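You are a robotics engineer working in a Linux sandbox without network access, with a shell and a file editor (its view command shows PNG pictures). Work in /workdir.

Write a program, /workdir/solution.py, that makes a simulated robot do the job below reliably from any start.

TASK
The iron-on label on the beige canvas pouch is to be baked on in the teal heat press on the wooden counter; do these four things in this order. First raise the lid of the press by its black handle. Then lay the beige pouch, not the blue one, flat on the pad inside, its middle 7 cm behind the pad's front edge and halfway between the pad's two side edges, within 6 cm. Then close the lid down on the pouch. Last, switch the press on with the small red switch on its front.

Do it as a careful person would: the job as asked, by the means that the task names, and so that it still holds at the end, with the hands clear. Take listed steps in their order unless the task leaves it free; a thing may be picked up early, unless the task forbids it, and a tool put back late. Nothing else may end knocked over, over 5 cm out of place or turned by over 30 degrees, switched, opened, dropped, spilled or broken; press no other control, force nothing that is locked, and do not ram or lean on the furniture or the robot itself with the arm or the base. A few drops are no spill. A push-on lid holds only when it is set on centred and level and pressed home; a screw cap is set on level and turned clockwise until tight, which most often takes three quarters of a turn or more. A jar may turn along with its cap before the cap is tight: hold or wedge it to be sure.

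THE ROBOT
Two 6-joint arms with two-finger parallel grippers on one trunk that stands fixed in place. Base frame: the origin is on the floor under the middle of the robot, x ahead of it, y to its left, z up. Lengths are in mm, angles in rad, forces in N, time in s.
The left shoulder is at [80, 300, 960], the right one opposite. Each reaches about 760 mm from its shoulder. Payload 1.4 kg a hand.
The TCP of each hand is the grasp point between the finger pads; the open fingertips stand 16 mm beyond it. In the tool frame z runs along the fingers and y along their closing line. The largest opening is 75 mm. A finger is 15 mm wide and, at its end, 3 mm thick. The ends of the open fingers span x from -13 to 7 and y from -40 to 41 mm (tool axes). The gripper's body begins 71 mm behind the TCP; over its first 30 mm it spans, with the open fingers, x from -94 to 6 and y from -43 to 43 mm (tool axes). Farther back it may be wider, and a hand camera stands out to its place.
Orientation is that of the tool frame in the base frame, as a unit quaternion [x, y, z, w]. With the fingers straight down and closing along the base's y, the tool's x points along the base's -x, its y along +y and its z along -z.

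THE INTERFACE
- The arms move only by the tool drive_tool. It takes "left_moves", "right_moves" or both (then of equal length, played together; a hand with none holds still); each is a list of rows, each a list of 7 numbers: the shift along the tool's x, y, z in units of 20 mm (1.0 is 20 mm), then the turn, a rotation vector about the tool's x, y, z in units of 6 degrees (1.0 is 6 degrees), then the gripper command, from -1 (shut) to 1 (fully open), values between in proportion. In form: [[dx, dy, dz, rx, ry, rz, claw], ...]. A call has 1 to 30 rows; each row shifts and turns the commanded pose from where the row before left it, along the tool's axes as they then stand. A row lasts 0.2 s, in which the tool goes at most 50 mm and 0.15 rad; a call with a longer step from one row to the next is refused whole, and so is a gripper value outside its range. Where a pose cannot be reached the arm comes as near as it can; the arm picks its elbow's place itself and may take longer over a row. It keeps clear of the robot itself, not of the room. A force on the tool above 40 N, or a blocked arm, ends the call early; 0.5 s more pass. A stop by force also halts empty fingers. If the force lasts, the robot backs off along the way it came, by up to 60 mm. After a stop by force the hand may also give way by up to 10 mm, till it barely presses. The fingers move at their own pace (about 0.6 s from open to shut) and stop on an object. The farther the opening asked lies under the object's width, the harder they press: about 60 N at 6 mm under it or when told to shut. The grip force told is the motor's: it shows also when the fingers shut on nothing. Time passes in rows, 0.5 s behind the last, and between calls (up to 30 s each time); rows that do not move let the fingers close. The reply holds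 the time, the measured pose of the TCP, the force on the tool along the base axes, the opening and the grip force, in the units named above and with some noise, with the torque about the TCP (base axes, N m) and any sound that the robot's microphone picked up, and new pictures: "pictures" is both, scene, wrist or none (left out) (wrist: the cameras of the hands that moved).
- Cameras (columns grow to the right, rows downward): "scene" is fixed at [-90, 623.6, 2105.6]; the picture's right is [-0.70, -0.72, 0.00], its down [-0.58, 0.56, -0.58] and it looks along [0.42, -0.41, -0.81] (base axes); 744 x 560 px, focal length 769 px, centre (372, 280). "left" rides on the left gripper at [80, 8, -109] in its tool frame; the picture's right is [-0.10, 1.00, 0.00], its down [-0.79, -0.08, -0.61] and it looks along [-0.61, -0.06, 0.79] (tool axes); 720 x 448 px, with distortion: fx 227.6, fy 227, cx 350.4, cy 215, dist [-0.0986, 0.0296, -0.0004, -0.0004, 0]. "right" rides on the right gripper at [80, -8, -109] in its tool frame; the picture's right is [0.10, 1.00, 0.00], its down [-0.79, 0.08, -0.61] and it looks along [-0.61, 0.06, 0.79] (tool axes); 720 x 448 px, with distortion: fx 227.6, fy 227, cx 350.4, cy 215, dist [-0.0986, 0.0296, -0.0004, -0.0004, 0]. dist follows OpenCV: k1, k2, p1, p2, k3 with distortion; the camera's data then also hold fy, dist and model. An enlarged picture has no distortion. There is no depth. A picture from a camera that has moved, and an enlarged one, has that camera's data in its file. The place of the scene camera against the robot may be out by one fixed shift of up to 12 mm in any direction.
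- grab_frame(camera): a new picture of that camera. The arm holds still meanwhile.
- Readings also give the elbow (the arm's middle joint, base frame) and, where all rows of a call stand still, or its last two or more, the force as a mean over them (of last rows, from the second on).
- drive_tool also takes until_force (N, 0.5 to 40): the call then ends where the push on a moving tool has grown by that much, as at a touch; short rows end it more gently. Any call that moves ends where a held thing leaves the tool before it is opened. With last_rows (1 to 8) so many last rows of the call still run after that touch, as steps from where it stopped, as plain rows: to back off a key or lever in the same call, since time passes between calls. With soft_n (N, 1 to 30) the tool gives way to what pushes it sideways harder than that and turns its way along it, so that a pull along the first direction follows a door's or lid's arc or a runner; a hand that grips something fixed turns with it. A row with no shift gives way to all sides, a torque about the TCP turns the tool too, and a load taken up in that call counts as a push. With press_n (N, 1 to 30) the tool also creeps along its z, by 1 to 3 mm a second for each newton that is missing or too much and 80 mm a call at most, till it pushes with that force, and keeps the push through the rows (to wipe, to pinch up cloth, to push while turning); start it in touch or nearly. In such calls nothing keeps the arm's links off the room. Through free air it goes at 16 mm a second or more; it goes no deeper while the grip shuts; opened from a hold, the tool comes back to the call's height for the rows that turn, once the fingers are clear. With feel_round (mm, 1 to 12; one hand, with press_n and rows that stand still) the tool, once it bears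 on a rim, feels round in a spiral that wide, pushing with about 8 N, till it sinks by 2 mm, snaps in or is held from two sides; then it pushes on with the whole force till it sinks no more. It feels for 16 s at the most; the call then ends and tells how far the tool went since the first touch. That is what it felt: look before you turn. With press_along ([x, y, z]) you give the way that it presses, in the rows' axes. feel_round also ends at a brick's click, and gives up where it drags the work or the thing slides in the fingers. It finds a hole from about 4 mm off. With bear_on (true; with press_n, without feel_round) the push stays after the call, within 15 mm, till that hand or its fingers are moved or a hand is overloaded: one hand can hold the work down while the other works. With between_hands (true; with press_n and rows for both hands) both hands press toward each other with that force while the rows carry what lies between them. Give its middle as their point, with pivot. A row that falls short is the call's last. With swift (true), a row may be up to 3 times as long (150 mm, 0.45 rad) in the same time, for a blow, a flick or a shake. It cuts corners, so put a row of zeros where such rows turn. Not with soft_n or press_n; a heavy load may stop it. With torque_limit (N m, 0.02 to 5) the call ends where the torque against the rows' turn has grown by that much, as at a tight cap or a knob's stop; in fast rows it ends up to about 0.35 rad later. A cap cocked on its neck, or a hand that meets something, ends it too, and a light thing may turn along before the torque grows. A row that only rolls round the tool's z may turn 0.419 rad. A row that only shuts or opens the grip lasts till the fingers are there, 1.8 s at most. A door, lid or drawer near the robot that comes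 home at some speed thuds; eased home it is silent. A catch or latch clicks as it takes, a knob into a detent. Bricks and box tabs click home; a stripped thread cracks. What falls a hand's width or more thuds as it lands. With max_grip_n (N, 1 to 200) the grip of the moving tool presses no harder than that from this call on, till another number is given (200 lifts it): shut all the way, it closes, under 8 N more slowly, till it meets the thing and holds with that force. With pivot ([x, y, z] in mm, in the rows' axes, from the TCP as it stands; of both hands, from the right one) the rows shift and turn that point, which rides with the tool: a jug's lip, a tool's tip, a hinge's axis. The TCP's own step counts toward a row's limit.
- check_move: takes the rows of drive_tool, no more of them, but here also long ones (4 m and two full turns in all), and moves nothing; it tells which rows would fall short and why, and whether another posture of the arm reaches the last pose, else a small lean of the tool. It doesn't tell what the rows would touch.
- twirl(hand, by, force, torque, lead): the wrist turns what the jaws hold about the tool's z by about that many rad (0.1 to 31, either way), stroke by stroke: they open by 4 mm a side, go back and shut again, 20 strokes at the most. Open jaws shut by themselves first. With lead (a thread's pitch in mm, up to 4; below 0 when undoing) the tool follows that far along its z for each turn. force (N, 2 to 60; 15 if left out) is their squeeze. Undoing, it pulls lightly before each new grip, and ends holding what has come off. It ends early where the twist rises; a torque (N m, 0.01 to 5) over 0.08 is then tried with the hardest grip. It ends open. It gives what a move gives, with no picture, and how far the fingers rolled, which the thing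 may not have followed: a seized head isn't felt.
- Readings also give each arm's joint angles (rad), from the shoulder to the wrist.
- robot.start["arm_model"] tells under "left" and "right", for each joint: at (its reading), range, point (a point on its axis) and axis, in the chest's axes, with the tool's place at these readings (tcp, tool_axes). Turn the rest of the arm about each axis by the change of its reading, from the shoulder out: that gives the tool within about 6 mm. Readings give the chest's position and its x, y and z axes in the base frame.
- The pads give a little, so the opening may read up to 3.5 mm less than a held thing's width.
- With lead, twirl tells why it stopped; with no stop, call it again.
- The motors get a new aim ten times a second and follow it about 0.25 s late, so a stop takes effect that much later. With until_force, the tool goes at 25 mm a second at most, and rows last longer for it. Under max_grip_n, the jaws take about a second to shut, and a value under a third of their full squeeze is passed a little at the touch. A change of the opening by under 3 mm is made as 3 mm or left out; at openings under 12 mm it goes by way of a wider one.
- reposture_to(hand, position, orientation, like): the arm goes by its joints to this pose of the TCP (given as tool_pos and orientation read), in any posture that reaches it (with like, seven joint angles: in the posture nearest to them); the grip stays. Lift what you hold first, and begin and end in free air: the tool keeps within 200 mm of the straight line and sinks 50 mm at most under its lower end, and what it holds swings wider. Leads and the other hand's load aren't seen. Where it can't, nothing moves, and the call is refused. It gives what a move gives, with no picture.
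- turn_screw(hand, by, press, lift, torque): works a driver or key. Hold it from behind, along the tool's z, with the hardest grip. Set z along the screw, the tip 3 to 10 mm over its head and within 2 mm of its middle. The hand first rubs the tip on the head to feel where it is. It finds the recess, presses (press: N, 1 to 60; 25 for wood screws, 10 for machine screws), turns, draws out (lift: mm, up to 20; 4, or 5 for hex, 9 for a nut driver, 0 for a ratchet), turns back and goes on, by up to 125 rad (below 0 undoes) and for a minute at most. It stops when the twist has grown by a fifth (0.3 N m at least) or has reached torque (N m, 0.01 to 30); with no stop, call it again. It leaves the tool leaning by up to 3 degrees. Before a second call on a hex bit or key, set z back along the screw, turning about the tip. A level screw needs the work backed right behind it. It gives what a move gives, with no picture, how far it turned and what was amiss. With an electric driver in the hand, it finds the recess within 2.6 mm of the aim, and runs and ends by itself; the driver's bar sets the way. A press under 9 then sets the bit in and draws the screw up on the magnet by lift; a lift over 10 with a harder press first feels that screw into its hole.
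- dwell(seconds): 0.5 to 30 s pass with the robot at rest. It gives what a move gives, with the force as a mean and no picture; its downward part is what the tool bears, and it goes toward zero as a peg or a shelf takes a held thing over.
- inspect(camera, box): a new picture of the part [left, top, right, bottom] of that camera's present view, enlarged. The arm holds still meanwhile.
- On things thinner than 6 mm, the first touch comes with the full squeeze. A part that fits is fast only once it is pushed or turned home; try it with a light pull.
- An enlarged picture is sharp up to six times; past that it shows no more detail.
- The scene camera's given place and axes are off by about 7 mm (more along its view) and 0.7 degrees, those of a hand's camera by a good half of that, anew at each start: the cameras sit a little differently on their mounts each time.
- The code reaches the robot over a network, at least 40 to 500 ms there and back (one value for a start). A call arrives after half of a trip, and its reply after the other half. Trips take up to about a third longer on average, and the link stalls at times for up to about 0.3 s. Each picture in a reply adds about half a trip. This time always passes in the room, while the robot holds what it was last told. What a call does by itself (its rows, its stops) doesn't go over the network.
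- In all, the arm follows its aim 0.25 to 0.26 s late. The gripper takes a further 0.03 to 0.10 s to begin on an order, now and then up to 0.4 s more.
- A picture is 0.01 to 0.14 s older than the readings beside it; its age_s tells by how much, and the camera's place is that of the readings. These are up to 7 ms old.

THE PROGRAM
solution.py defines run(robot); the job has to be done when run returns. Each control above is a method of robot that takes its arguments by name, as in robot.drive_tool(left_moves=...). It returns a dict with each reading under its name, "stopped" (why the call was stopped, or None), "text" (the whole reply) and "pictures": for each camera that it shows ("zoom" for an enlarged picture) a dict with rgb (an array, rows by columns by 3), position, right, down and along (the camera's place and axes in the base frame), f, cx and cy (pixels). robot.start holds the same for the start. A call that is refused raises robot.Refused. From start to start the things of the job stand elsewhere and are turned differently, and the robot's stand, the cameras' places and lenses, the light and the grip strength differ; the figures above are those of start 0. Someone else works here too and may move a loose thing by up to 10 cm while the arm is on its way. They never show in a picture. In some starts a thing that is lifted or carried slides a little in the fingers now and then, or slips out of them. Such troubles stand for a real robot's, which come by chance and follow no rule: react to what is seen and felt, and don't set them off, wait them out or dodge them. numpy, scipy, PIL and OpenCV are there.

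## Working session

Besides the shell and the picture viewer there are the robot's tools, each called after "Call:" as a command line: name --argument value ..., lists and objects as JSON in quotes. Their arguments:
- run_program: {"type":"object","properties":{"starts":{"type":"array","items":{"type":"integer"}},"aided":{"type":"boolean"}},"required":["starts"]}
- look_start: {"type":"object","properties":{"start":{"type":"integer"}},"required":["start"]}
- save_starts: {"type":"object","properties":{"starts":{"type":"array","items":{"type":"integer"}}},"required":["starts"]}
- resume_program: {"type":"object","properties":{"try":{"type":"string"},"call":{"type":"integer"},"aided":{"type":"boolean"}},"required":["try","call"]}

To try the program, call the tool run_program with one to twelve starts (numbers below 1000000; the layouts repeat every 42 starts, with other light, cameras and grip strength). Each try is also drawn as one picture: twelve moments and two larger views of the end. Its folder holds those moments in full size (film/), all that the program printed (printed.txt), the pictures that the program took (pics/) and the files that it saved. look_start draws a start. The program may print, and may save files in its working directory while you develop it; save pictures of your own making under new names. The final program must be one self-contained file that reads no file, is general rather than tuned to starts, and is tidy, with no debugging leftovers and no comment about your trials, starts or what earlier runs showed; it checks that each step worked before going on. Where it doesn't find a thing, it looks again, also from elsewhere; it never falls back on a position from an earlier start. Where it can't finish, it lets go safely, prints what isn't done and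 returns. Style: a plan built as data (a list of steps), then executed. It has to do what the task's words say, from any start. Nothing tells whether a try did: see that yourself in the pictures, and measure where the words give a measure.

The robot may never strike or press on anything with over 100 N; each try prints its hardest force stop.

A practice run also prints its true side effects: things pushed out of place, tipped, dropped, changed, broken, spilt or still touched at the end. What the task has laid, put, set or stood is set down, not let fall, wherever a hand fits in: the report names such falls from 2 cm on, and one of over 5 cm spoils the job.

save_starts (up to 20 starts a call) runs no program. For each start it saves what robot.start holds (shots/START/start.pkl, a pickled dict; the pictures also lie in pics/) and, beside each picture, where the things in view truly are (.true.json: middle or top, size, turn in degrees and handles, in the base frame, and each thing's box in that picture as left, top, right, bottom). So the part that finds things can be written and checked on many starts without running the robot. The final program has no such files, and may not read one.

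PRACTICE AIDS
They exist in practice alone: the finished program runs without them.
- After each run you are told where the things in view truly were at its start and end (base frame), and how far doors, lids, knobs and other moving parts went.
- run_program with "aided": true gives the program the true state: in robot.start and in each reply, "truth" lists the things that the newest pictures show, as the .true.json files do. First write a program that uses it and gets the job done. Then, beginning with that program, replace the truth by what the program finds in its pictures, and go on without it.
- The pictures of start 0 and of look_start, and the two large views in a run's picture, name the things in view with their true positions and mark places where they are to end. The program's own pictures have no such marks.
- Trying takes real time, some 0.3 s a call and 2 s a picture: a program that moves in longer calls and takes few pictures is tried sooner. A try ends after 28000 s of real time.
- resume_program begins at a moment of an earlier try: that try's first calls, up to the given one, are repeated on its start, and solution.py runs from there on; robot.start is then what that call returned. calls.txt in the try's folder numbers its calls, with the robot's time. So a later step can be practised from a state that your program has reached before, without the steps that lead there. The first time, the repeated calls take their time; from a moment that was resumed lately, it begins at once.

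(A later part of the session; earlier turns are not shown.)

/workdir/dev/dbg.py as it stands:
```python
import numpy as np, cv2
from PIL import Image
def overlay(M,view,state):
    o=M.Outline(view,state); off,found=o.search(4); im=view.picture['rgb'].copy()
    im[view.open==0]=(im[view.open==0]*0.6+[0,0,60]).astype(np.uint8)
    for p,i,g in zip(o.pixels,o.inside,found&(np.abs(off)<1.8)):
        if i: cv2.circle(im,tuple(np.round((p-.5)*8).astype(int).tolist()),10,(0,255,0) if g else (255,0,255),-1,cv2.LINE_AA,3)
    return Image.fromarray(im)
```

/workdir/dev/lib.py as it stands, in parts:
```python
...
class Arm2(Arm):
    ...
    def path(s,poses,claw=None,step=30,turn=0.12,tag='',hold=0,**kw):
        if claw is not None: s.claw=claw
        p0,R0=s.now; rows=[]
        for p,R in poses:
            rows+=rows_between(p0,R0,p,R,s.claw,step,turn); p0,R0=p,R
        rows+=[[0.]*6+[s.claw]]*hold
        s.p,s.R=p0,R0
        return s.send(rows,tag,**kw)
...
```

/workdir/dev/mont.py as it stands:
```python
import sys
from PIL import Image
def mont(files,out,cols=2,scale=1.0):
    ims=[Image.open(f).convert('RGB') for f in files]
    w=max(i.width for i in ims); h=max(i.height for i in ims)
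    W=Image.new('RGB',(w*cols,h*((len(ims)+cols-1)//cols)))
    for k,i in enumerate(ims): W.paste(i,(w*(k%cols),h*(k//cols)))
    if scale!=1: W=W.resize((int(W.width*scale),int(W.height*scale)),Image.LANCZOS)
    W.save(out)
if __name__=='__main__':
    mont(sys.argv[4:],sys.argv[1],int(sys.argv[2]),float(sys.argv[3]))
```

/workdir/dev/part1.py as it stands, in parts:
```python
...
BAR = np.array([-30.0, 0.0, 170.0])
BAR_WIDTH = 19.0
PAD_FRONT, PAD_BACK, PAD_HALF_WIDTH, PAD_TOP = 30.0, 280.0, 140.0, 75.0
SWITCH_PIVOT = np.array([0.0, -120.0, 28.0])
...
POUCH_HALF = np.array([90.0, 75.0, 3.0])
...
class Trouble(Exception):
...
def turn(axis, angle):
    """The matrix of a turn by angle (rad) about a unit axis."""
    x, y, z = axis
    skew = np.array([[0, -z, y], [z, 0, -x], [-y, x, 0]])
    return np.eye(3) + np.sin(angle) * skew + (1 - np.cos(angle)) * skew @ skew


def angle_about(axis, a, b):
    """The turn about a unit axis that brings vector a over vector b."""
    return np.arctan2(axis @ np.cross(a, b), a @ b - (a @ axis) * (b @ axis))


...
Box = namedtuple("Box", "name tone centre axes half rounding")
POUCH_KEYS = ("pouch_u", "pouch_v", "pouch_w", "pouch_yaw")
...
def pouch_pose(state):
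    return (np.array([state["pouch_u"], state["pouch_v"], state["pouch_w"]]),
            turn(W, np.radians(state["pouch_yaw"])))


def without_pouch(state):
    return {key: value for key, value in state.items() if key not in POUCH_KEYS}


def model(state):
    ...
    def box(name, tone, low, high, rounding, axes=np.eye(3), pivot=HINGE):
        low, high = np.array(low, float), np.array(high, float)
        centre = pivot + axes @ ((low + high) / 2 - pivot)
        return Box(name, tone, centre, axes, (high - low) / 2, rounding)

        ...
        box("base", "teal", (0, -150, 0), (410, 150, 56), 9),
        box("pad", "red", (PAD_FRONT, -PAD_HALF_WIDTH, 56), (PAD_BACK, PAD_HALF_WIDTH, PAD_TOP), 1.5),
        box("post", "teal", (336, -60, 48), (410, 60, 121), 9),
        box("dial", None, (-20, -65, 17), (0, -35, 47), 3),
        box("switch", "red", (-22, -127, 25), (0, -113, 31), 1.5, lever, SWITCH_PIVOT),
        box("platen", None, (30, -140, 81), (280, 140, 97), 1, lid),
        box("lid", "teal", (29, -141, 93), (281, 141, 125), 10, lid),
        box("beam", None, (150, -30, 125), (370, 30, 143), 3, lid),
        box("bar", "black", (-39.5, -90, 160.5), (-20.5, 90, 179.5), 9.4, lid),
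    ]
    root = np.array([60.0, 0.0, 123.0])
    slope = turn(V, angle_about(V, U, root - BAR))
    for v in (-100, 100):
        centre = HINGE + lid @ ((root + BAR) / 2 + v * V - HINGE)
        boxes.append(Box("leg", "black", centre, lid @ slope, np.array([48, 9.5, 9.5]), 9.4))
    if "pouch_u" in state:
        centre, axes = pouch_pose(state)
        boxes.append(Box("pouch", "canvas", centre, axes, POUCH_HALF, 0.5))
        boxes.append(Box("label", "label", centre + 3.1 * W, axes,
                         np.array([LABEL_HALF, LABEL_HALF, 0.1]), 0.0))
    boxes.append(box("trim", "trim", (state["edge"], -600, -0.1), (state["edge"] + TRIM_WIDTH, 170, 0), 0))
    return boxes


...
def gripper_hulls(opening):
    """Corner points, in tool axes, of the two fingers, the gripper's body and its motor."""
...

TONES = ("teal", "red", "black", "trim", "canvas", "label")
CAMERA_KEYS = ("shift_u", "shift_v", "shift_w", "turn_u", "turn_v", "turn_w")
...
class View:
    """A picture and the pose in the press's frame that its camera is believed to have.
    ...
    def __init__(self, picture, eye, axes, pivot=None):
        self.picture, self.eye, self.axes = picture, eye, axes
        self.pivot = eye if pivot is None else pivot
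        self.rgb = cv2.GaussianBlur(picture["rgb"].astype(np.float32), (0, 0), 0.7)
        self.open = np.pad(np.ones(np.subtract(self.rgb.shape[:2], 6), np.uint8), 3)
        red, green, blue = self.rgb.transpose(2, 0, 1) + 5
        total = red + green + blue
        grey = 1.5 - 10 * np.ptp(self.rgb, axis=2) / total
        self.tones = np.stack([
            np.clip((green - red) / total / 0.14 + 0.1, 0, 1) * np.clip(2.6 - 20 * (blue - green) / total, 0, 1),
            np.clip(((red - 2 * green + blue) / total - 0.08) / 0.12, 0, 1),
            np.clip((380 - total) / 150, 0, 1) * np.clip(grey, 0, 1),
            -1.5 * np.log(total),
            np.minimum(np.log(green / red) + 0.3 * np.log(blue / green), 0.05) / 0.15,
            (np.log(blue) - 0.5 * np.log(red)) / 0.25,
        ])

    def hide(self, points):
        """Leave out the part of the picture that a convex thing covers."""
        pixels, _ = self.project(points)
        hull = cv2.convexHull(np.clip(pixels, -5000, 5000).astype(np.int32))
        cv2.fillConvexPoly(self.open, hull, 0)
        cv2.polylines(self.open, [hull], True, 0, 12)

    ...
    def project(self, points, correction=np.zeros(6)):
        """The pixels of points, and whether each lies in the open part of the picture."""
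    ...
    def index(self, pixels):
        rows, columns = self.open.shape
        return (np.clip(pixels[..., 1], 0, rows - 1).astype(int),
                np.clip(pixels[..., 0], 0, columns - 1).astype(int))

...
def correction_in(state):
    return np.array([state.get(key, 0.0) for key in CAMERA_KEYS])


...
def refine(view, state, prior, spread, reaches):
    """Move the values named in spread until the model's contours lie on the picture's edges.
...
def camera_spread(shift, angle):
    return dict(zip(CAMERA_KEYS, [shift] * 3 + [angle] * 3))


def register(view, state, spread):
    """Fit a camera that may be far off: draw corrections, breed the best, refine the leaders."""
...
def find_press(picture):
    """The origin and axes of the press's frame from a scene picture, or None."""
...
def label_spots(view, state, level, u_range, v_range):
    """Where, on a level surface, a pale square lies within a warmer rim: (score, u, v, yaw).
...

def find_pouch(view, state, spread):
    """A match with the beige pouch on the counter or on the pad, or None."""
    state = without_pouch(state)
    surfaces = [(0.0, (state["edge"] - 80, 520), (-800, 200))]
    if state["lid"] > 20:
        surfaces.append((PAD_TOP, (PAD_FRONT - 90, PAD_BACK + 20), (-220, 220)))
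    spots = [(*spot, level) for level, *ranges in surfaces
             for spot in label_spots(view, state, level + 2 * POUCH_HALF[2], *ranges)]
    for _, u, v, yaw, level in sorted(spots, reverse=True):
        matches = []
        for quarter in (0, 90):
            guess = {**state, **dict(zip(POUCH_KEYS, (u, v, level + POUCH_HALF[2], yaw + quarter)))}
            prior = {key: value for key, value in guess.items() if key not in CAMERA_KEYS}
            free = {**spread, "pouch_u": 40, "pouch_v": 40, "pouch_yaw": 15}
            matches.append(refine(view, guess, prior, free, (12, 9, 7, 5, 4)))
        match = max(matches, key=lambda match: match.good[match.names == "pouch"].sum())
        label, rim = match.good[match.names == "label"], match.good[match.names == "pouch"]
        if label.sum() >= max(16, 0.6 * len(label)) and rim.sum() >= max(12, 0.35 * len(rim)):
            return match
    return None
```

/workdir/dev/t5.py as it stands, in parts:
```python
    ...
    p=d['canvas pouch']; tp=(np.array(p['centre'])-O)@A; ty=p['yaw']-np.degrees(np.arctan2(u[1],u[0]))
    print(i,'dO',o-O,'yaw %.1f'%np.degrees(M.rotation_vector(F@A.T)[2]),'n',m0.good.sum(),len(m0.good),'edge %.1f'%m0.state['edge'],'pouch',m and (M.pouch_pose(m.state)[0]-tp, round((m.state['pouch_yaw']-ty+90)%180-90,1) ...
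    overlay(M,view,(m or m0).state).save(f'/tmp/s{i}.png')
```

```bash
cd /workdir/dev; python - <<'E'
s=open('part1.py').read()
s=s.replace('TONES = ("teal", "red", "black", "trim", "canvas", "label")','TONES = ("teal", "red", "black", "trim", "label")')
s=s.replace("            np.minimum(np.log(green / red) + 0.3 * np.log(blue / green), 0.05) / 0.15,\n","")
s=s.replace('Box("pouch", "canvas",','Box("pouch", None,')
i=s.index('def find_pouch')
s=s[:i]+'''def rim_step(view, state, yaw):
    """How much the colour changes where the pouch's rim would end if its short side ran along yaw."""
    centre, axes = pouch_pose({**state, "pouch_yaw": yaw})
    steps = []
    for sign in (-1, 1):
        colours = []
        for distance in (POUCH_HALF[1] - 9, POUCH_HALF[1] + 8):
            strip = [(sign * (distance + a), b, POUCH_HALF[2]) for a in (-3, 0, 3) for b in range(-60, 61, 4)]
            pixels, inside = view.project(centre + np.array(strip) @ axes.T, correction_in(state))
            colours.append(np.log(view.rgb[view.index(pixels)] + 5))
        change = (colours[1] - colours[0])[inside]
        if len(change) > 30:
            change = np.median(change, axis=0)
            steps.append(np.linalg.norm(change - 0.7 * change.mean()))
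    return min(steps, default=np.nan)


def find_pouch(view, state, spread):
    """A match with the beige pouch on the counter or on the pad, or None."""
    state = without_pouch(state)
    surfaces = [(0.0, (state["edge"] - 80, 520), (-800, 200))]
    if state["lid"] > 20:
        surfaces.append((PAD_TOP, (PAD_FRONT - 90, PAD_BACK + 20), (-220, 220)))
    spots = [(*spot, level) for level, *ranges in surfaces
             for spot in label_spots(view, state, level + 2 * POUCH_HALF[2], *ranges)]
    for _, u, v, yaw, level in sorted(spots, reverse=True):
        guess = {**state, **dict(zip(POUCH_KEYS, (u, v, level + POUCH_HALF[2], yaw)))}
        prior = {key: value for key, value in guess.items() if key not in CAMERA_KEYS}
        match = refine(view, guess, prior, {**spread, "pouch_u": 40, "pouch_v": 40, "pouch_yaw": 15}, (12, 9, 7, 5, 4))
        label = match.good[match.names == "label"]
        if label.sum() >= max(18, 0.65 * len(label)):
            yaws = match.state["pouch_yaw"] + np.array([0, 90])
            steps = [rim_step(view, match.state, yaw) for yaw in yaws]
            print(np.round(steps,3).tolist(),end=' ')
            match.state["pouch_yaw"] = yaws[np.argmin(np.nan_to_num(steps, nan=0.04))]
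            return match
    return None
'''
open('part1.py','w').write(s)
E
sed -i "s/,int(m.good\[m.names=='pouch'\].sum())//" t5.py
OMP_NUM_THREADS=1 python t5.py 2>&1 | sed 's/dO.*pouch//' | tail -50
cat > t6.py <<'E'
import part1 as M, json, sys, time, numpy as np, glob
from PIL import Image
from dbg import overlay
np.set_printoptions(precision=1,suppress=True,linewidth=200)
def load(path,O=np.array([550,200,850.]),F=np.eye(3),opening=75):
    pic={k:(np.array(v) if isinstance(v,list) else v) for k,v in json.load(open(path+'.json')).items()}; pic['rgb']=np.array(Image.open(path+'.png').convert('RGB'))
    s=1 if 'left' in path else -1
    mount=np.column_stack([[-0.10*s,1,0],[-0.79,-0.08*s,-0.61],[-0.61,-0.06*s,0.79]]); u,_,vt=np.linalg.svd(mount); mount=u@vt
    axes=F.T@np.column_stack([pic[k] for k in ('right','down','along')]); eye=(pic['position']-O)@F
    R=axes@mount.T; p=eye-R@[80,8*s,-109]
    view=M.View(pic,eye,axes,p)
    for h in M.gripper_hulls(opening): view.hide(p+h@R.T)
    return view,p,R
if __name__=='__main__':
  for n,(f,lid,op) in enumerate([('004_start0/pics/010_left',0,75),('004_start0/pics/011_left',0,75),('005_start0/pics/001_left',0,75),('005_start0/pics/003_left',0,75),('005_start0/pics/017_left',47.3,50),('005_start0/pics/020_left',47.3,50),('008_start0/pics/002_right',0,0),('008_start0/pics/012_right',0,64),('008_start0/pics/014_right',0,64),('007_start0/pics/031_left',47.3,40),('007_start0/pics/038_left',47.3,40),('007_start0/pics/053_left',47.3,40)]):
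    view,p,R=load('../runs/'+f,opening=op); t=time.time()
    st={'lid':lid,'switch':0.,'edge':-70.}; sp=M.camera_spread(15,4)
    m=M.register(view,st,sp); t1=time.time()-t; m2=M.find_pouch(view,m.state,sp)
    print(f,p,M.correction_in(m.state),m.good.sum(),len(m.good),m2 and (M.pouch_pose(m2.state)[0],round(m2.state['pouch_yaw'],1),M.correction_in(m2.state)),'%.1f %.1f'%(t1,time.time()-t))
    overlay(M,view,(m2 or m).state).save(f'/tmp/h{n:02d}.png')
E
OMP_NUM_THREADS=1 python t6.py; python mont.py /tmp/m.png 3 0.9 /tmp/h0?.png /tmp/h1[01].png
```

```text
[0.004999999888241291, 0.1899999976158142] 0  (array([0.2, 4. , 0. ]), np.float64(0.4), 40) t 1.1 1.5
[0.004999999888241291, 0.17599999904632568] 1  (array([-0. ,  2.3,  0. ]), np.float64(0.3), 40) t 1.2 1.6
[0.03099999949336052, 0.003000000026077032] 2  (array([-0. ,  0.8,  0. ]), np.float64(-0.4), 40) t 1.0 1.5
[0.06400000303983688, 0.004000000189989805] 3  (array([0.2, 0.2, 0. ]), np.float64(-0.3), 40) t 0.8 1.3
[0.006000000052154064, 0.057999998331069946] 4  (array([0.4, 0.4, 0. ]), np.float64(0.5), 40) t 1.0 1.4
[0.00800000037997961, 0.1940000057220459] 5  (array([0.3, 1.5, 0. ]), np.float64(0.4), 40) t 0.9 1.3
[0.006000000052154064, 0.08900000154972076] 6  (array([0. , 0.2, 0. ]), np.float64(0.5), 40) t 1.0 1.4
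[0.006000000052154064, 0.07400000095367432] 7  (array([-0.1, -0.1,  0. ]), np.float64(0.3), 35) t 1.1 1.5
[0.052000001072883606, 0.014000000432133675] 8  (array([-0.3,  0.4,  0. ]), np.float64(-0.3), 30) t 1.2 1.7
[0.14800000190734863, 0.00800000037997961] 9  (array([ 0.9, -0.1,  0. ]), np.float64(0.4), 36) t 1.0 1.4
[0.14000000059604645, 0.008999999612569809] 10  (array([0.4, 0.1, 0. ]), np.float64(-0.3), 37) t 0.9 1.3
[0.20399999618530273, 0.0020000000949949026] 11  (array([0.1, 1.9, 0. ]), np.float64(0.1), 40) t 0.9 1.3
[0.07100000232458115, 0.004999999888241291] 12  (array([0.4, 0.7, 0. ]), np.float64(0.2), 35) t 0.7 1.1
[0.003000000026077032, 0.12999999523162842] 13  (array([0.8, 0. , 0. ]), np.float64(0.4), 40) t 1.0 1.4
[0.16699999570846558, 0.007000000216066837] 14  (array([1.1, 0.5, 0. ]), np.float64(-0.1), 40) t 1.0 1.5
[0.003000000026077032, 0.1770000010728836] 15  (array([0. , 4.3, 0. ]), np.float64(0.7), 40) t 1.2 1.6
[0.12399999797344208, 0.003000000026077032] 16  (array([0.7, 0.1, 0. ]), np.float64(-0.3), 40) t 0.7 1.1
[0.19099999964237213, 0.006000000052154064] 17  (array([-0.2,  3. ,  0. ]), np.float64(0.3), 40) t 0.9 1.3
[0.07500000298023224, 0.006000000052154064] 18  (array([0.7, 1.2, 0. ]), np.float64(-0.1), 40) t 1.0 1.4
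19  None t 0.8 1.4
[0.028999999165534973, 0.007000000216066837] 20  (array([0.7, 0.2, 0. ]), np.float64(-0.2), 32) t 0.9 1.3
[0.008999999612569809, 0.02199999988079071] 21  (array([-0.5,  3.1,  0. ]), np.float64(-88.8), 23) t 1.0 1.4
[0.024000000208616257, 0.13099999725818634] 22  (array([-0.8,  0.9,  0. ]), np.float64(-0.2), 23) t 1.0 1.4
[0.003000000026077032, 0.10300000011920929] 23  (array([0.3, 1. , 0. ]), np.float64(-0.1), 40) t 1.0 1.4
[0.1940000057220459, 0.004000000189989805] 24  (array([-0.7,  0.4,  0. ]), np.float64(-0.5), 40) t 1.0 1.4
[0.012000000104308128, 0.09399999678134918] 25  (array([0.3, 1.5, 0. ]), np.float64(0.0), 40) t 1.0 1.3
[0.014000000432133675, 0.028999999165534973] 26  (array([-0.4,  0. ,  0. ]), np.float64(-0.6), 31) t 1.1 1.5
[0.19599999487400055, 0.00800000037997961] 27  (array([ 0.3, -0.3,  0. ]), np.float64(0.3), 40) t 0.5 0.9
[0.03700000047683716, 0.007000000216066837] 28  (array([0.4, 0.8, 0. ]), np.float64(0.3), 40) t 1.0 1.4
[0.007000000216066837, 0.061000000685453415] 29  (array([0.2, 0.6, 0. ]), np.float64(0.5), 40) t 1.0 1.4
[0.03200000151991844, 0.006000000052154064] 30  (array([0. , 0.2, 0. ]), np.float64(0.3), 40) t 0.9 1.3
[0.05299999937415123, 0.0020000000949949026] 31  (array([-0.1,  0.6,  0. ]), np.float64(0.6), 40) t 0.7 1.1
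[0.004999999888241291, 0.08699999749660492] 32  (array([0.1, 0.6, 0. ]), np.float64(0.1), 40) t 0.7 1.1
[0.13300000131130219, 0.007000000216066837] 33  (array([0.6, 1.4, 0. ]), np.float64(0.4), 40) t 0.8 1.2
[0.012000000104308128, 0.16699999570846558] 34  (array([1.2, 0.2, 0. ]), np.float64(0.4), 40) t 0.7 1.1
[0.1809999942779541, 0.00800000037997961] 35  (array([-0.4,  4.9,  0. ]), np.float64(0.6), 40) t 1.2 1.6
[0.0020000000949949026, 0.0689999982714653] 36  (array([0.6, 0.2, 0. ]), np.float64(0.1), 40) t 0.9 1.3
[0.19699999690055847, 0.004999999888241291] 37  (array([-0.4,  3.5,  0. ]), np.float64(0.0), 40) t 1.2 1.6
[0.010999999940395355, 0.20800000429153442] 38  (array([-0.1,  0.3,  0. ]), np.float64(-0.1), 33) t 1.0 1.5
[0.007000000216066837, 0.06400000303983688] 39  (array([ 0.2, -0.1,  0. ]), np.float64(0.1), 40) t 1.1 1.6
[0.003000000026077032, 0.06499999761581421] 40  (array([0. , 0.3, 0. ]), np.float64(0.0), 40) t 1.0 1.4
[0.05000000074505806, 0.008999999612569809] 41  (array([-0.5,  0.3,  0. ]), np.float64(0.4), 40) t 1.1 1.5
[0.0010000000474974513, 0.13600000739097595] 42  (array([0.7, 0.1, 0. ]), np.float64(0.1), 40) t 0.6 1.1
[0.0689999982714653, 0.017999999225139618] 50  (array([-0.1,  1. ,  0. ]), np.float64(-1.1), 25) t 0.8 1.2
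[0.003000000026077032, 0.22100000083446503] 004_start0/pics/010_left [-150.9   -1.3  200.8] [ 4.3  3.6 -0.2  2.3  0.3 -1. ] 186 212 (array([  23.4, -289.6,    3. ]), np.float64(11.9), array([ 4.3,  3.7, -0.2,  2.2,  0.3, -1. ])) 0.2 0.4
[0.004999999888241291, 0.00800000037997961] 004_start0/pics/011_left [-150.9   -2.3  103.3] [ 4.  -6.8  6.4  1.8  1.4 -1.8] 53 70 (array([  22.4, -282.6,    3. ]), np.float64(12.0), array([  7.3, -17.2,  -4.1,   4.6,  -0.2,   0.4])) 0.2 0.4
[0.02199999988079071, 0.18799999356269836] 005_start0/pics/001_left [-113.2   14.2  199.3] [ 1.1 -6.3 -3.2  2.6  0.4  0.2] 133 155 (array([  22.1, -289. ,    3. ]), np.float64(11.7), array([ 1.1, -6.1, -3.2,  2.6,  0.4,  0.2])) 0.2 0.4
005_start0/pics/003_left [-32.1   0.9 170.6] [ 0.5 -6.  -3.2  2.2  0.6 -0. ] 112 139 None 0.2 0.5
[0.02199999988079071, 0.12800000607967377] 005_start0/pics/017_left [ 50.4  15.7 434.9] [ 5.  -8.1 -5.2  1.5  0.8  1.5] 81 100 (array([ 252.6, -531.7,    3. ]), np.float64(-0.5), array([ 4.9, -8.1, -5.2,  1.5,  0.8,  1.5])) 0.3 0.5
[0.0020000000949949026, 0.22699999809265137] 005_start0/pics/020_left [-151.    -2.   249.9] [ 3.3  5.8  0.6  2.4  0.2 -1.2] 228 256 (array([  23.6, -290.6,    3. ]), np.float64(11.8), array([ 3.3,  5. ,  0.6,  2.6,  0.2, -1.1])) 0.3 0.5
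[0.006000000052154064, 0.20000000298023224] 008_start0/pics/002_right [ -45.2 -321.1  120.6] [  2.8 -11.1 -14.6   1.2   4.7   0.4] 44 97 (array([  23.5, -293.3,    3. ]), np.float64(12.1), array([-0.6, -9.4, -9.8, -0.2,  4.5, -0. ])) 0.2 0.4
[0.00800000037997961, 0.02500000037252903] 008_start0/pics/012_right [ -75.9 -134.1   65.1] [  5.4  -5.3 -17.1  -3.2   2.9  -0.1] 113 150 (array([   0. , -260.2,    3. ]), np.float64(11.9), array([  6. ,  -6. , -17.3,  -3.2,   2.9,   0.3])) 0.2 0.4
[0.004000000189989805, 0.0020000000949949026] 008_start0/pics/014_right [ -53.  -117.8   58.4] [  4.   -1.3 -15.5  -3.    3.4   0.2] 95 118 (array([ 344. , -352.4,    3. ]), np.float64(87.6), array([  4. ,  -1.3, -15.5,  -3. ,   3.5,   0.2])) 0.2 0.4
[0.003000000026077032, 0.20600000023841858] 007_start0/pics/031_left [ -46.1 -257.   146. ] [-22.7  10.2  27.5  -3.9  -2.   -1.8] 84 190 (array([  25.4, -296.4,    3. ]), np.float64(11.2), array([ 4.9, -0.1, -5.2,  1.3, -1.9, -1.8])) 0.3 0.5
[0.02500000037252903, 0.014000000432133675] 007_start0/pics/038_left [ -89.2 -262.5   63.2] [ 5.6  1.3 -2.4  2.7 -0.6 -1. ] 121 200 (array([  24.2, -291.2,    3. ]), np.float64(101.7), array([ 5.3,  1.4, -2.2,  2.6, -0.6, -1. ])) 0.3 0.5
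007_start0/pics/053_left [-9.2 13.  78.2] [ 3.  -3.5 -5.2  1.5  0.4  0.1] 75 141 None 0.2 0.4
```

View /tmp/m.png

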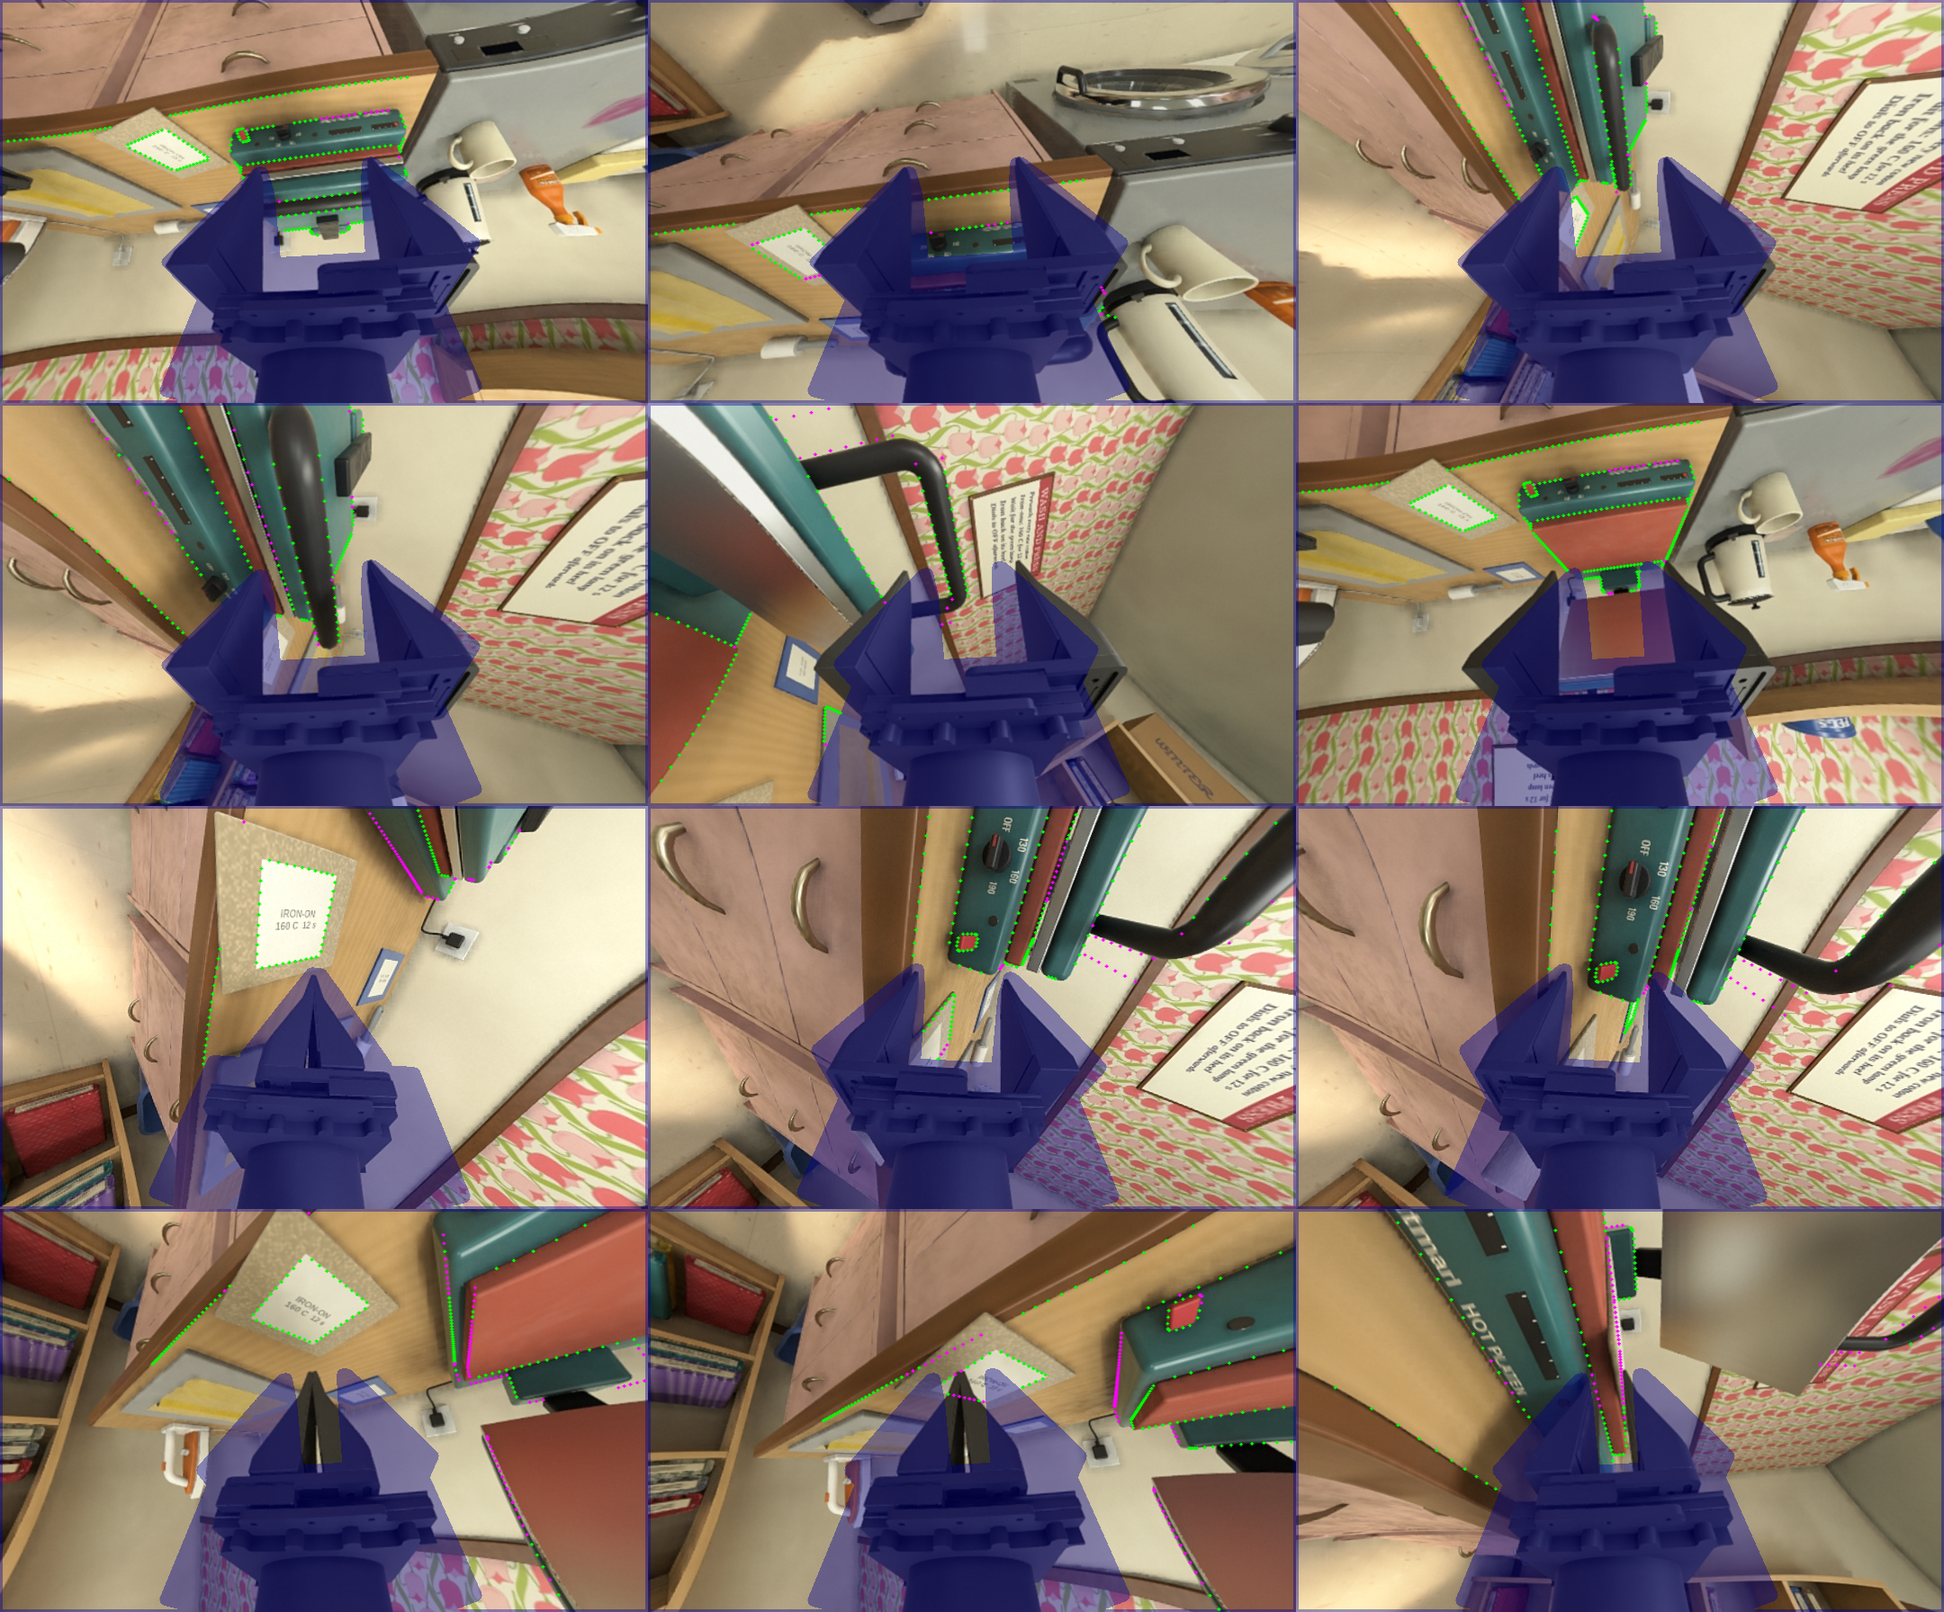

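```bash
cd /workdir; cut -c1-260 runs/008_start0/printed.txt | head -60; echo; cut -c1-250 runs/005_start0/printed.txt | head -40
```

```text
 r t=1.6 p [ 358.6 -298.9  998.1] err [-0.4 -0.2 -6.3] rot [-0.   0.8 -0. ] F [-0.6, -0.2, -3.2] T [0.0, -0.02, -0.02] w 74.9 0.1 q [ 0.01  0.28  1.43  1.44  1.57 -0.01] None  lid -0.0 sw -0.0 pouch [573.0, -89.0, 853.0] yaw 12.0 tilt 0
view r t=6.8 p [ 505.4 -121.3  970.2] err [ 2.4 -2.3  4.2] rot [-0.6 -0.2 -0.2] F [8.1, 1.0, 0.4] T [-0.14, 0.1, 0.03] w 0.0 31.0 q [0.27 0.16 2.03 0.07 1.52 1.51] None  lid -0.0 sw -0.0 pouch [937.0, -170.0, 853.0] yaw -180.0 tilt 0
above r t=8.4 p [558.7 -92.8 896.4] err [-2.8  0.4  5.1] rot [ 0.4 -0.4  0.2] F [-4.1, -1.0, 3.4] T [-0.07, 0.05, -0.02] w 0.0 30.8 q [ 0.3   0.5   1.91 -0.15  1.52  1.54] None  lid -0.0 sw -0.0 pouch [937.0, -170.0, 853.0] yaw -180.0 tilt 0
down r t=9.6 p [561.  -91.1 890.3] err [-0.5  2.1 -1. ] rot [ 0.7 -0.7  0.2] F [-3.2, -2.0, 2.2] T [-0.03, 0.11, 0.02] w 0.0 31.6 q [ 0.3   0.52  1.91 -0.18  1.52  1.54] None  lid -0.0 sw -0.0 pouch [937.0, -170.0, 853.0] yaw -180.0 tilt 0
down r t=10.6 p [562.9 -90.4 884.7] err [ 1.4  2.8 -6.6] rot [ 0.7 -1.1  0.2] F [0.9, 0.5, 2.3] T [0.02, 0.06, 0.03] w 0.0 31.9 q [ 0.3   0.54  1.92 -0.21  1.52  1.54] None  lid -0.0 sw -0.0 pouch [937.0, -170.0, 853.0] yaw -180.0 tilt 0
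down r t=11.6 p [566.5 -89.3 882.5] err [ 5.   3.9 -8.8] rot [ 1.3 -2.5  0.3] F [-0.1, -0.5, 3.2] T [-0.04, 0.09, 0.02] w 0.0 31.8 q [ 0.3   0.56  1.92 -0.26  1.52  1.54] None  lid -0.0 sw -0.0 pouch [937.0, -170.0, 853.0] yaw -180.0 tilt 0
down r t=12.6 p [571.  -87.6 881.8] err [ 9.5  5.6 -9.5] rot [ 1.9 -4.3  0.2] F [-1.3, -0.9, 4.3] T [-0.03, -0.03, 0.03] w 0.0 32.0 q [ 0.3   0.57  1.93 -0.32  1.52  1.54] None  lid -0.0 sw -0.0 pouch [937.0, -170.0, 853.0] yaw -180.0 tilt 0
drag r t=14.0 p [548.1 -87.3 882.4] err [-13.4   5.9  -8.9] rot [ 2.6 -5.6 -0.4] F [5.7, 0.6, 0.5] T [-0.01, -0.01, 0.1] w 0.0 30.6 q [ 0.32  0.51  2.06 -0.41  1.54  1.56] None  lid -0.0 sw -0.0 pouch [937.0, -170.0, 853.0] yaw -180.0 tilt 0
drag r t=15.4 p [517.3 -88.2 882.5] err [-44.2   5.   -8.8] rot [ 2.6 -5.1 -0.2] F [6.0, 1.1, 0.3] T [-0.03, 0.02, 0.09] w 0.0 31.3 q [ 0.34  0.43  2.19 -0.45  1.56  1.58] None  lid -0.0 sw -0.0 pouch [937.0, -170.0, 853.0] yaw -180.0 tilt 0
lift r t=17.4 p [506.6 -89.7 942.9] err [-54.9   3.5  51.6] rot [ 0.6  0.4 -0. ] F [0.6, -0.9, -2.5] T [0.09, -0.1, 0.01] w 0.0 31.6 q [ 0.35  0.25  2.05 -0.03  1.56  1.58] None  lid -0.0 sw -0.0 pouch [937.0, -170.0, 853.0] yaw -180.0 tilt 0
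 r t=18.9 p [467.6 -16.6 989.3] err [1.6 4.1 3.8] rot [-0.5 -0.4  0.5] F [3.5, 1.9, -1.9] T [-0.07, -0.01, 0.16] w 63.7 0.0 q [ 0.68  0.16  2.27 -0.47  2.04  1.75] None  lid -0.0 sw -0.0 pouch [519.0, -90.0, 853.0] yaw 11.0 tilt 0
pre r t=20.3 p [475.   65.8 915.1] err [-1.  -3.5  4.6] rot [ 0.4 -0.5 -0. ] F [-3.8, -6.9, 2.8] T [-0.08, 0.06, 0.09] w 63.7 0.1 q [ 0.83  0.55  2.08 -0.64  2.19  1.83] None  lid -0.0 sw -0.0 pouch [519.0, -90.0, 853.0] yaw 11.0 tilt 0
low r t=22.2 p [498.1  82.1 908. ] err [-2.9  6.8 16.5] rot [ 1.7 -1.7 -0.1] F [-6.0, -3.6, 5.7] T [-0.15, 0.13, 0.01] w 63.7 0.1 q [ 0.82  0.66  1.96 -0.66  2.17  1.82] None  lid -0.0 sw -0.0 pouch [519.0, -90.0, 853.0] yaw 11.0 tilt 0
touch r t=23.5 p [499.6  83.4 907.7] err [-1.4  8.1 16.2] rot [ 2.7 -2.5 -0.1] F [-5.8, -3.1, 5.4] T [-0.13, 0.13, -0.04] w 63.7 0.1 q [ 0.82  0.68  1.96 -0.7   2.17  1.82] None  lid -0.0 sw -0.0 pouch [519.0, -90.0, 853.0] yaw 11.0 tilt 0
in r t=25.7 p [535.2  98.8 908.2] err [34.2 23.5 16.7] rot [ 3.7 -2.5  2.2] F [-9.6, -5.1, 4.8] T [-0.01, 0.12, -0.11] w 63.7 0.0 q [ 0.77  0.77  1.79 -0.65  2.09  1.8 ] None  lid -0.0 sw -0.0 pouch [519.0, -90.0, 853.0] yaw 11.0 tilt 0
up r t=27.1 p [535.6  99.7 909.1] err [34.6 24.4 17.6] rot [ 3.5 -2.3  2.3] F [-4.5, 0.3, 1.6] T [-0.04, 0.11, -0.08] w 63.7 0.1 q [ 0.77  0.77  1.78 -0.63  2.08  1.8 ] None  lid -0.0 sw -0.0 pouch [519.0, -90.0, 853.0] yaw 11.0 tilt 0
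up r t=28.2 p [536.5  97.5 910. ] err [35.5 22.2 18.5] rot [ 2.6 -1.5  2.2] F [-4.6, -1.0, -2.0] T [0.09, 0.07, 0.05] w 63.7 0.1 q [ 0.77  0.76  1.77 -0.59  2.08  1.8 ] None  lid -0.0 sw -0.0 pouch [519.0, -90.0, 853.0] yaw 11.0 tilt 0
up r t=29.3 p [537.5  93.4 910.3] err [36.5 18.1 18.8] rot [ 1.6 -0.3  1.7] F [-1.3, 0.3, -1.7] T [0.1, 0.02, 0.05] w 63.7 0.1 q [ 0.76  0.74  1.77 -0.55  2.08  1.8 ] None  lid -0.0 sw -0.0 pouch [519.0, -90.0, 853.0] yaw 11.0 tilt 0
up r t=30.3 p [538.3  88.2 910.9] err [37.3 12.9 19.4] rot [0.3 0.7 0.9] F [-1.0, 0.8, -1.8] T [0.14, -0.03, 0.01] w 63.7 0.1 q [ 0.76  0.73  1.76 -0.5   2.09  1.8 ] None  lid -0.0 sw -0.0 pouch [519.0, -90.0, 853.0] yaw 11.0 tilt 0
up r t=31.4 p [538.4  86.9 917.6] err [37.4 11.6 26.1] rot [-0.2  1.   0.7] F [2.3, 2.4, -5.2] T [0.17, -0.07, 0.05] w 63.7 0.3 q [ 0.76  0.7   1.76 -0.46  2.1   1.8 ] None  lid -0.0 sw 0.9 pouch [519.0, -90.0, 853.0] yaw 11.0 tilt 0
up r t=32.5 p [537.8  85.3 921.5] err [36.8 10.  30. ] rot [-1.   1.7  0.7] F [-0.3, -0.4, -5.7] T [0.13, -0.05, 0.02] w 63.7 0.9 q [ 0.75  0.69  1.75 -0.42  2.1   1.79] None  lid -0.0 sw 11.2 pouch [519.0, -90.0, 853.0] yaw 11.0 tilt 0
out r t=34.7 p [485.6  84.4 930.5] err [-15.4   9.1  39. ] rot [-0.9  0.7  0.1] F [4.2, 3.9, -1.3] T [-0.06, 0.07, 0.05] w 63.7 0.1 q [ 0.84  0.56  1.94 -0.48  2.19  1.83] None  lid -0.0 sw 40.0 pouch [519.0, -90.0, 853.0] yaw 11.0 tilt 0
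    ['heard: click']

pre l t=5.0 p [ 437.1  214.6 1048.5] err [ 0.4 -0.1 -2.3] rot [-0.1  0.8  0.3] F [2.3, -0.6, 1.5] T [-0.01, 0.07, -0.04] w 74.9 0.0 q [ 0.44 -0.35  2.44 -0.15  1.82 -1.41] None  lid -0.0 sw -0.0 pouch [573.0, -89.0, 853.0] yaw 12.0 tilt 0
at l t=6.7 p [ 518.3  201.1 1019.9] err [-4.5  1.6  0.9] rot [ 0.3 -0.3 -0. ] F [-4.6, 1.4, -0.7] T [0.0, 0.05, 0.05] w 74.9 0.1 q [ 0.37  0.03  2.28 -0.39  1.75 -1.45] None  lid -0.0 sw -0.0 pouch [573.0, -89.0, 853.0] yaw 12.0 tilt 0
grip l t=11.4 p [ 520.   200.6 1023. ] err [-2.8  1.1  4. ] rot [-0.6 -0.8 -0.2] F [0.5, -1.4, 0.3] T [-0.15, 0.05, 0.11] w 20.3 16.9 q [ 0.37  0.03  2.27 -0.39  1.75 -1.44] None  lid -0.0 sw -0.0 pouch [573.0, -89.0, 853.0] yaw 12.0 tilt 0
arc10 l t=13.1 p [ 521.8  200.5 1025.3] err [-14.    1.  -61.2] rot [ 0.9 11.   0.5] F [-7.8, 0.6, -2.6] T [-0.37, 0.28, 0.24] w 20.6 19.6 q [ 0.37  0.03  2.2  -0.25  1.75 -1.44] None  lid 0.1 sw -0.0 pouch [573.0, -89.0, 853.0] yaw 12.0 tilt 0
arc20 l t=15.8 p [ 554.7  198.4 1136.2] err [ -5.4  -1.1 -14.6] rot [0.2 3.4 0.2] F [-4.5, 1.8, -8.1] T [-0.42, 0.26, 0.32] w 19.9 17.5 q [ 0.35  0.02  2.01 -0.33  1.74 -1.53] None  lid 16.6 sw -0.0 pouch [573.0, -89.0, 853.0] yaw 12.0 tilt 0
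release l t=17.3 p [ 556.1  196.9 1150. ] err [-4.  -2.6 -0.8] rot [ 1.5  0.2 -0.1] F [-4.8, 2.2, -7.7] T [-0.16, -0.08, 0.08] w 45.5 3.0 q [ 0.35  0.02  2.01 -0.38  1.74 -1.57] None  lid 16.9 sw -0.0 pouch [573.0, -89.0, 853.0] yaw 12.0 tilt 0
regrip l t=20.7 p [ 556.7  197.8 1140. ] err [ -3.4  -1.7 -10.8] rot [ 0.8  2.3 -0.1] F [2.1, -0.4, 0.6] T [-0.24, 0.08, -0.05] w 20.3 15.5 q [ 0.34  0.03  2.01 -0.35  1.74 -1.55] stopped in row 1 (left hand): the arm was blocked; the commanded pose 
    ['stops so far: 1', 'stopped in row 1 (left hand): the arm was blocked; the commanded pose is now the measured one']
arc30 l t=22.3 p [ 588.   199.1 1194.4] err [ -7.2  -0.4 -15.5] rot [-1.1  3.4  1.1] F [-11.7, 0.0, -5.6] T [-0.46, 0.16, 0.1] w 19.2 17.7 q [ 0.32  0.12  1.81 -0.38  1.74 -1.56] None  lid 26.5 sw -0.0 pouch [573.0, -89.0, 853.0] yaw 12.0 tilt 0
    ['stops so far: 1']
arc40 l t=24.8 p [ 642.8  197.6 1264.1] err [ 3.  -1.9  2.1] rot [-0.9  0.3 -0. ] F [-7.5, 1.5, -3.8] T [-0.55, 0.26, 0.02] w 18.5 17.9 q [ 0.28  0.34  1.46 -0.43  1.68 -1.61] None  lid 38.8 sw -0.0 pouch [573.0, -89.0, 853.0] yaw 12.0 tilt 0
    ['stops so far: 1']
release l t=26.3 p [ 641.7  193.8 1277.2] err [ 1.9 -5.7 15.2] rot [ 1.6 -2.3 -1.1] F [-5.2, 1.1, -1.9] T [-0.13, -0.08, 0.1] w 44.8 0.8 q [ 0.28  0.34  1.45 -0.46  1.64 -1.66] None  lid 38.8 sw -0.0 pouch [573.0, -89.0, 853.0] yaw 12.0 tilt 0
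    ['stops so far: 1']
regrip l t=29.1 p [ 646.1  192.9 1265.5] err [ 6.3 -6.6  3.5] rot [ 1.2 -0.2 -1.4] F [-6.2, 1.5, -0.4] T [-0.31, 0.14, -0.06] w 19.2 15.5 q [ 0.27  0.35  1.44 -0.43  1.64 -1.64] None  lid 38.8 sw -0.0 pouch [573.0, -89.0, 853.0] yaw 12.0 tilt 0
    ['stops so far: 1']
arc50 l t=30.7 p [ 690.9  195.4 1306.6] err [-1.8 -4.1  1.1] rot [-1.   0.4  0. ] F [-14.6, 0.8, -6.6] T [-0.31, 0.19, -0.07] w 17.8 17.8 q [ 0.26  0.59  1.04 -0.41  1.65 -1.64] None  lid 47.3 sw -0.0 pouch [573.0, -89.0, 853.0] yaw 12.0 tilt 0
    ['stops so far: 1']
release l t=32.3 p [ 686.5  195.2 1320.2] err [-6.2 -4.3 14.7] rot [ 0.8 -2.6 -0.1] F [-4.3, 0.0, -3.1] T [-0.09, 0.04, 0.02] w 44.8 0.1 q [ 0.25  0.59  1.03 -0.45  1.63 -1.68] None  lid 47.3 sw -0.0 pouch [573.0, -89.0, 853.0] yaw 12.0 tilt 0
    ['stops so far: 1']
regrip l t=35.0 p [ 692.4  195.6 1308.6] err [-0.3 -3.9  3.1] rot [-0.1 -0.  -0.8] F [-2.4, 0.1, -0.2] T [-0.4, -0.2, -0.1] w 17.8 16.2 q [ 0.25  0.6   1.03 -0.41  1.63 -1.65] None  lid 47.3 sw -0.0 pouch [573.0, -89.0, 853.0] yaw 12.0 tilt 0
    ['stops so far: 1']
release l t=36.8 p [ 688.7  196.2 1318.4] err [-4.  -3.3 12.9] rot [ 0.6 -2.5 -0.3] F [-4.3, 0.8, -1.8] T [-0.08, 0.14, 0.0] w 74.9 0.1 q [ 0.25  0.6   1.03 -0.45  1.63 -1.67] None  lid 47.3 sw -0.0 pouch [573.0, -89.0, 853.0] yaw 12.0 tilt 0
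    ['stops so far: 1']
back l t=38.3 p [ 600.3  216.2 1284.5] err [2.5 2.9 4.2] rot [ 0.1 -0.9  0.1] F [8.1, -1.5, 2.0] T [0.04, 0.08, -0.06] w 74.9 0.0 q [ 0.25  0.22  1.71 -0.77  1.63 -1.68] None  lid 47.3 sw -0.0 pouch [573.0, -89.0, 853.0] yaw 12.0 tilt 0
    ['stops so far: 1']
view l t=50.6 p [ 398.6  198.5 1098.9] err [-1.4 -1.5 -1.1] rot [ 0.3 -0.2 -0. ] F [-2.1, 2.3, -3.7] T [0.0, -0.1, -0.07] w 74.9 0.0 q [ 0.37 -0.07  1.52  1.02  1.81  0.28] None  lid 47.3 sw -0.0 pouch [573.0, -89.0, 853.0] yaw 12.0 tilt 0
    ['stops so far: 1']
```

```bash
cd /workdir/dev; python - <<'E'
s=open('part1.py').read()
s=s.replace("BAR_WIDTH = 19.0\n","BAR_WIDTH, BAR_HALF_LENGTH = 19.0, 80.0\n")
s=s.replace('''        box("bar", "black", (-39.5, -90, 160.5), (-20.5, 90, 179.5), 9.4, lid),
    ]
    root = np.array([60.0, 0.0, 123.0])
    slope = turn(V, angle_about(V, U, root - BAR))
    for v in (-100, 100):
''','''        box("bar", "black", (-39.5, -75, 160.5), (-20.5, 75, 179.5), 9.4, lid),
    ]
    root = np.array([state.get('ru',60.0), 0.0, state.get('rw',123.0)])
    slope = turn(V, angle_about(V, U, root - BAR))
    for v in (-state.get('lv',80), state.get('lv',80)):
''')
open('part1.py','w').write(s)
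E
cat > /tmp/d.py <<'E'
import sys; sys.path.insert(0,'/workdir/dev')
import part1 as M, pickle, json, numpy as np
from dbg import overlay
from t6 import load
for i in (1,3,7,8,13,14,20,32):
    s=pickle.load(open(f'/workdir/shots/{i}/start.pkl','rb'))
    o,F,eye,axes=M.find_press(s['pictures']['scene']); view=M.View(s['pictures']['scene'],eye,axes); st={'lid':0.,'switch':0.,'edge':-70.,'lv':80.,'ru':60.,'rw':123.}
    m=M.refine(view,st,st,{'lv':20,'rw':20},(10,7,5,4,3)); print(i,m.state['lv'],m.state['rw'],m.good[m.names=='leg'].mean())
for n,(f,lid,op) in enumerate([('008_start0/pics/012_right',0,64),('008_start0/pics/014_right',0,64),('005_start0/pics/017_left',47.3,75)]):
    view,p,R=load('/workdir/runs/'+f,opening=op); st={'lid':lid,'switch':0.,'edge':-70.,'lv':80.,'ru':60.,'rw':123.}; sp=M.camera_spread(15,4)
    m=M.register(view,st,sp); m=M.refine(view,m.state,st,{**sp,'lv':20,'rw':20},(14,10,7,5,4,3)); print(f,m.state['lv'],m.state['rw'],m.good[m.names=='leg'].mean()); overlay(M,view,m.state).save(f'/tmp/h{n}.png')
E
OMP_NUM_THREADS=1 python /tmp/d.py; python mont.py /tmp/m.png 3 0.9 /tmp/h[012].png
```

```text
1 80.34291283736795 126.48498613853221 0.9285714285714286
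3 79.5357116619336 127.96625065448711 0.8214285714285714
7 79.63787475446398 128.87617074977953 0.8214285714285714
8 79.83451620716994 128.58843578294645 0.9642857142857143
13 79.67146512688184 128.8252256236102 0.8518518518518519
14 79.78688830129853 128.5871139086367 0.9259259259259259
20 79.61682487709132 127.42014303839018 0.9629629629629629
32 79.27269787137624 127.96562709617193 0.9285714285714286
008_start0/pics/012_right 79.59891340523602 124.55928104445029 1.0
008_start0/pics/014_right 78.61542907995323 126.48165028401264 0.9285714285714286
005_start0/pics/017_left 79.79255047583399 127.77810077752724 1.0
```

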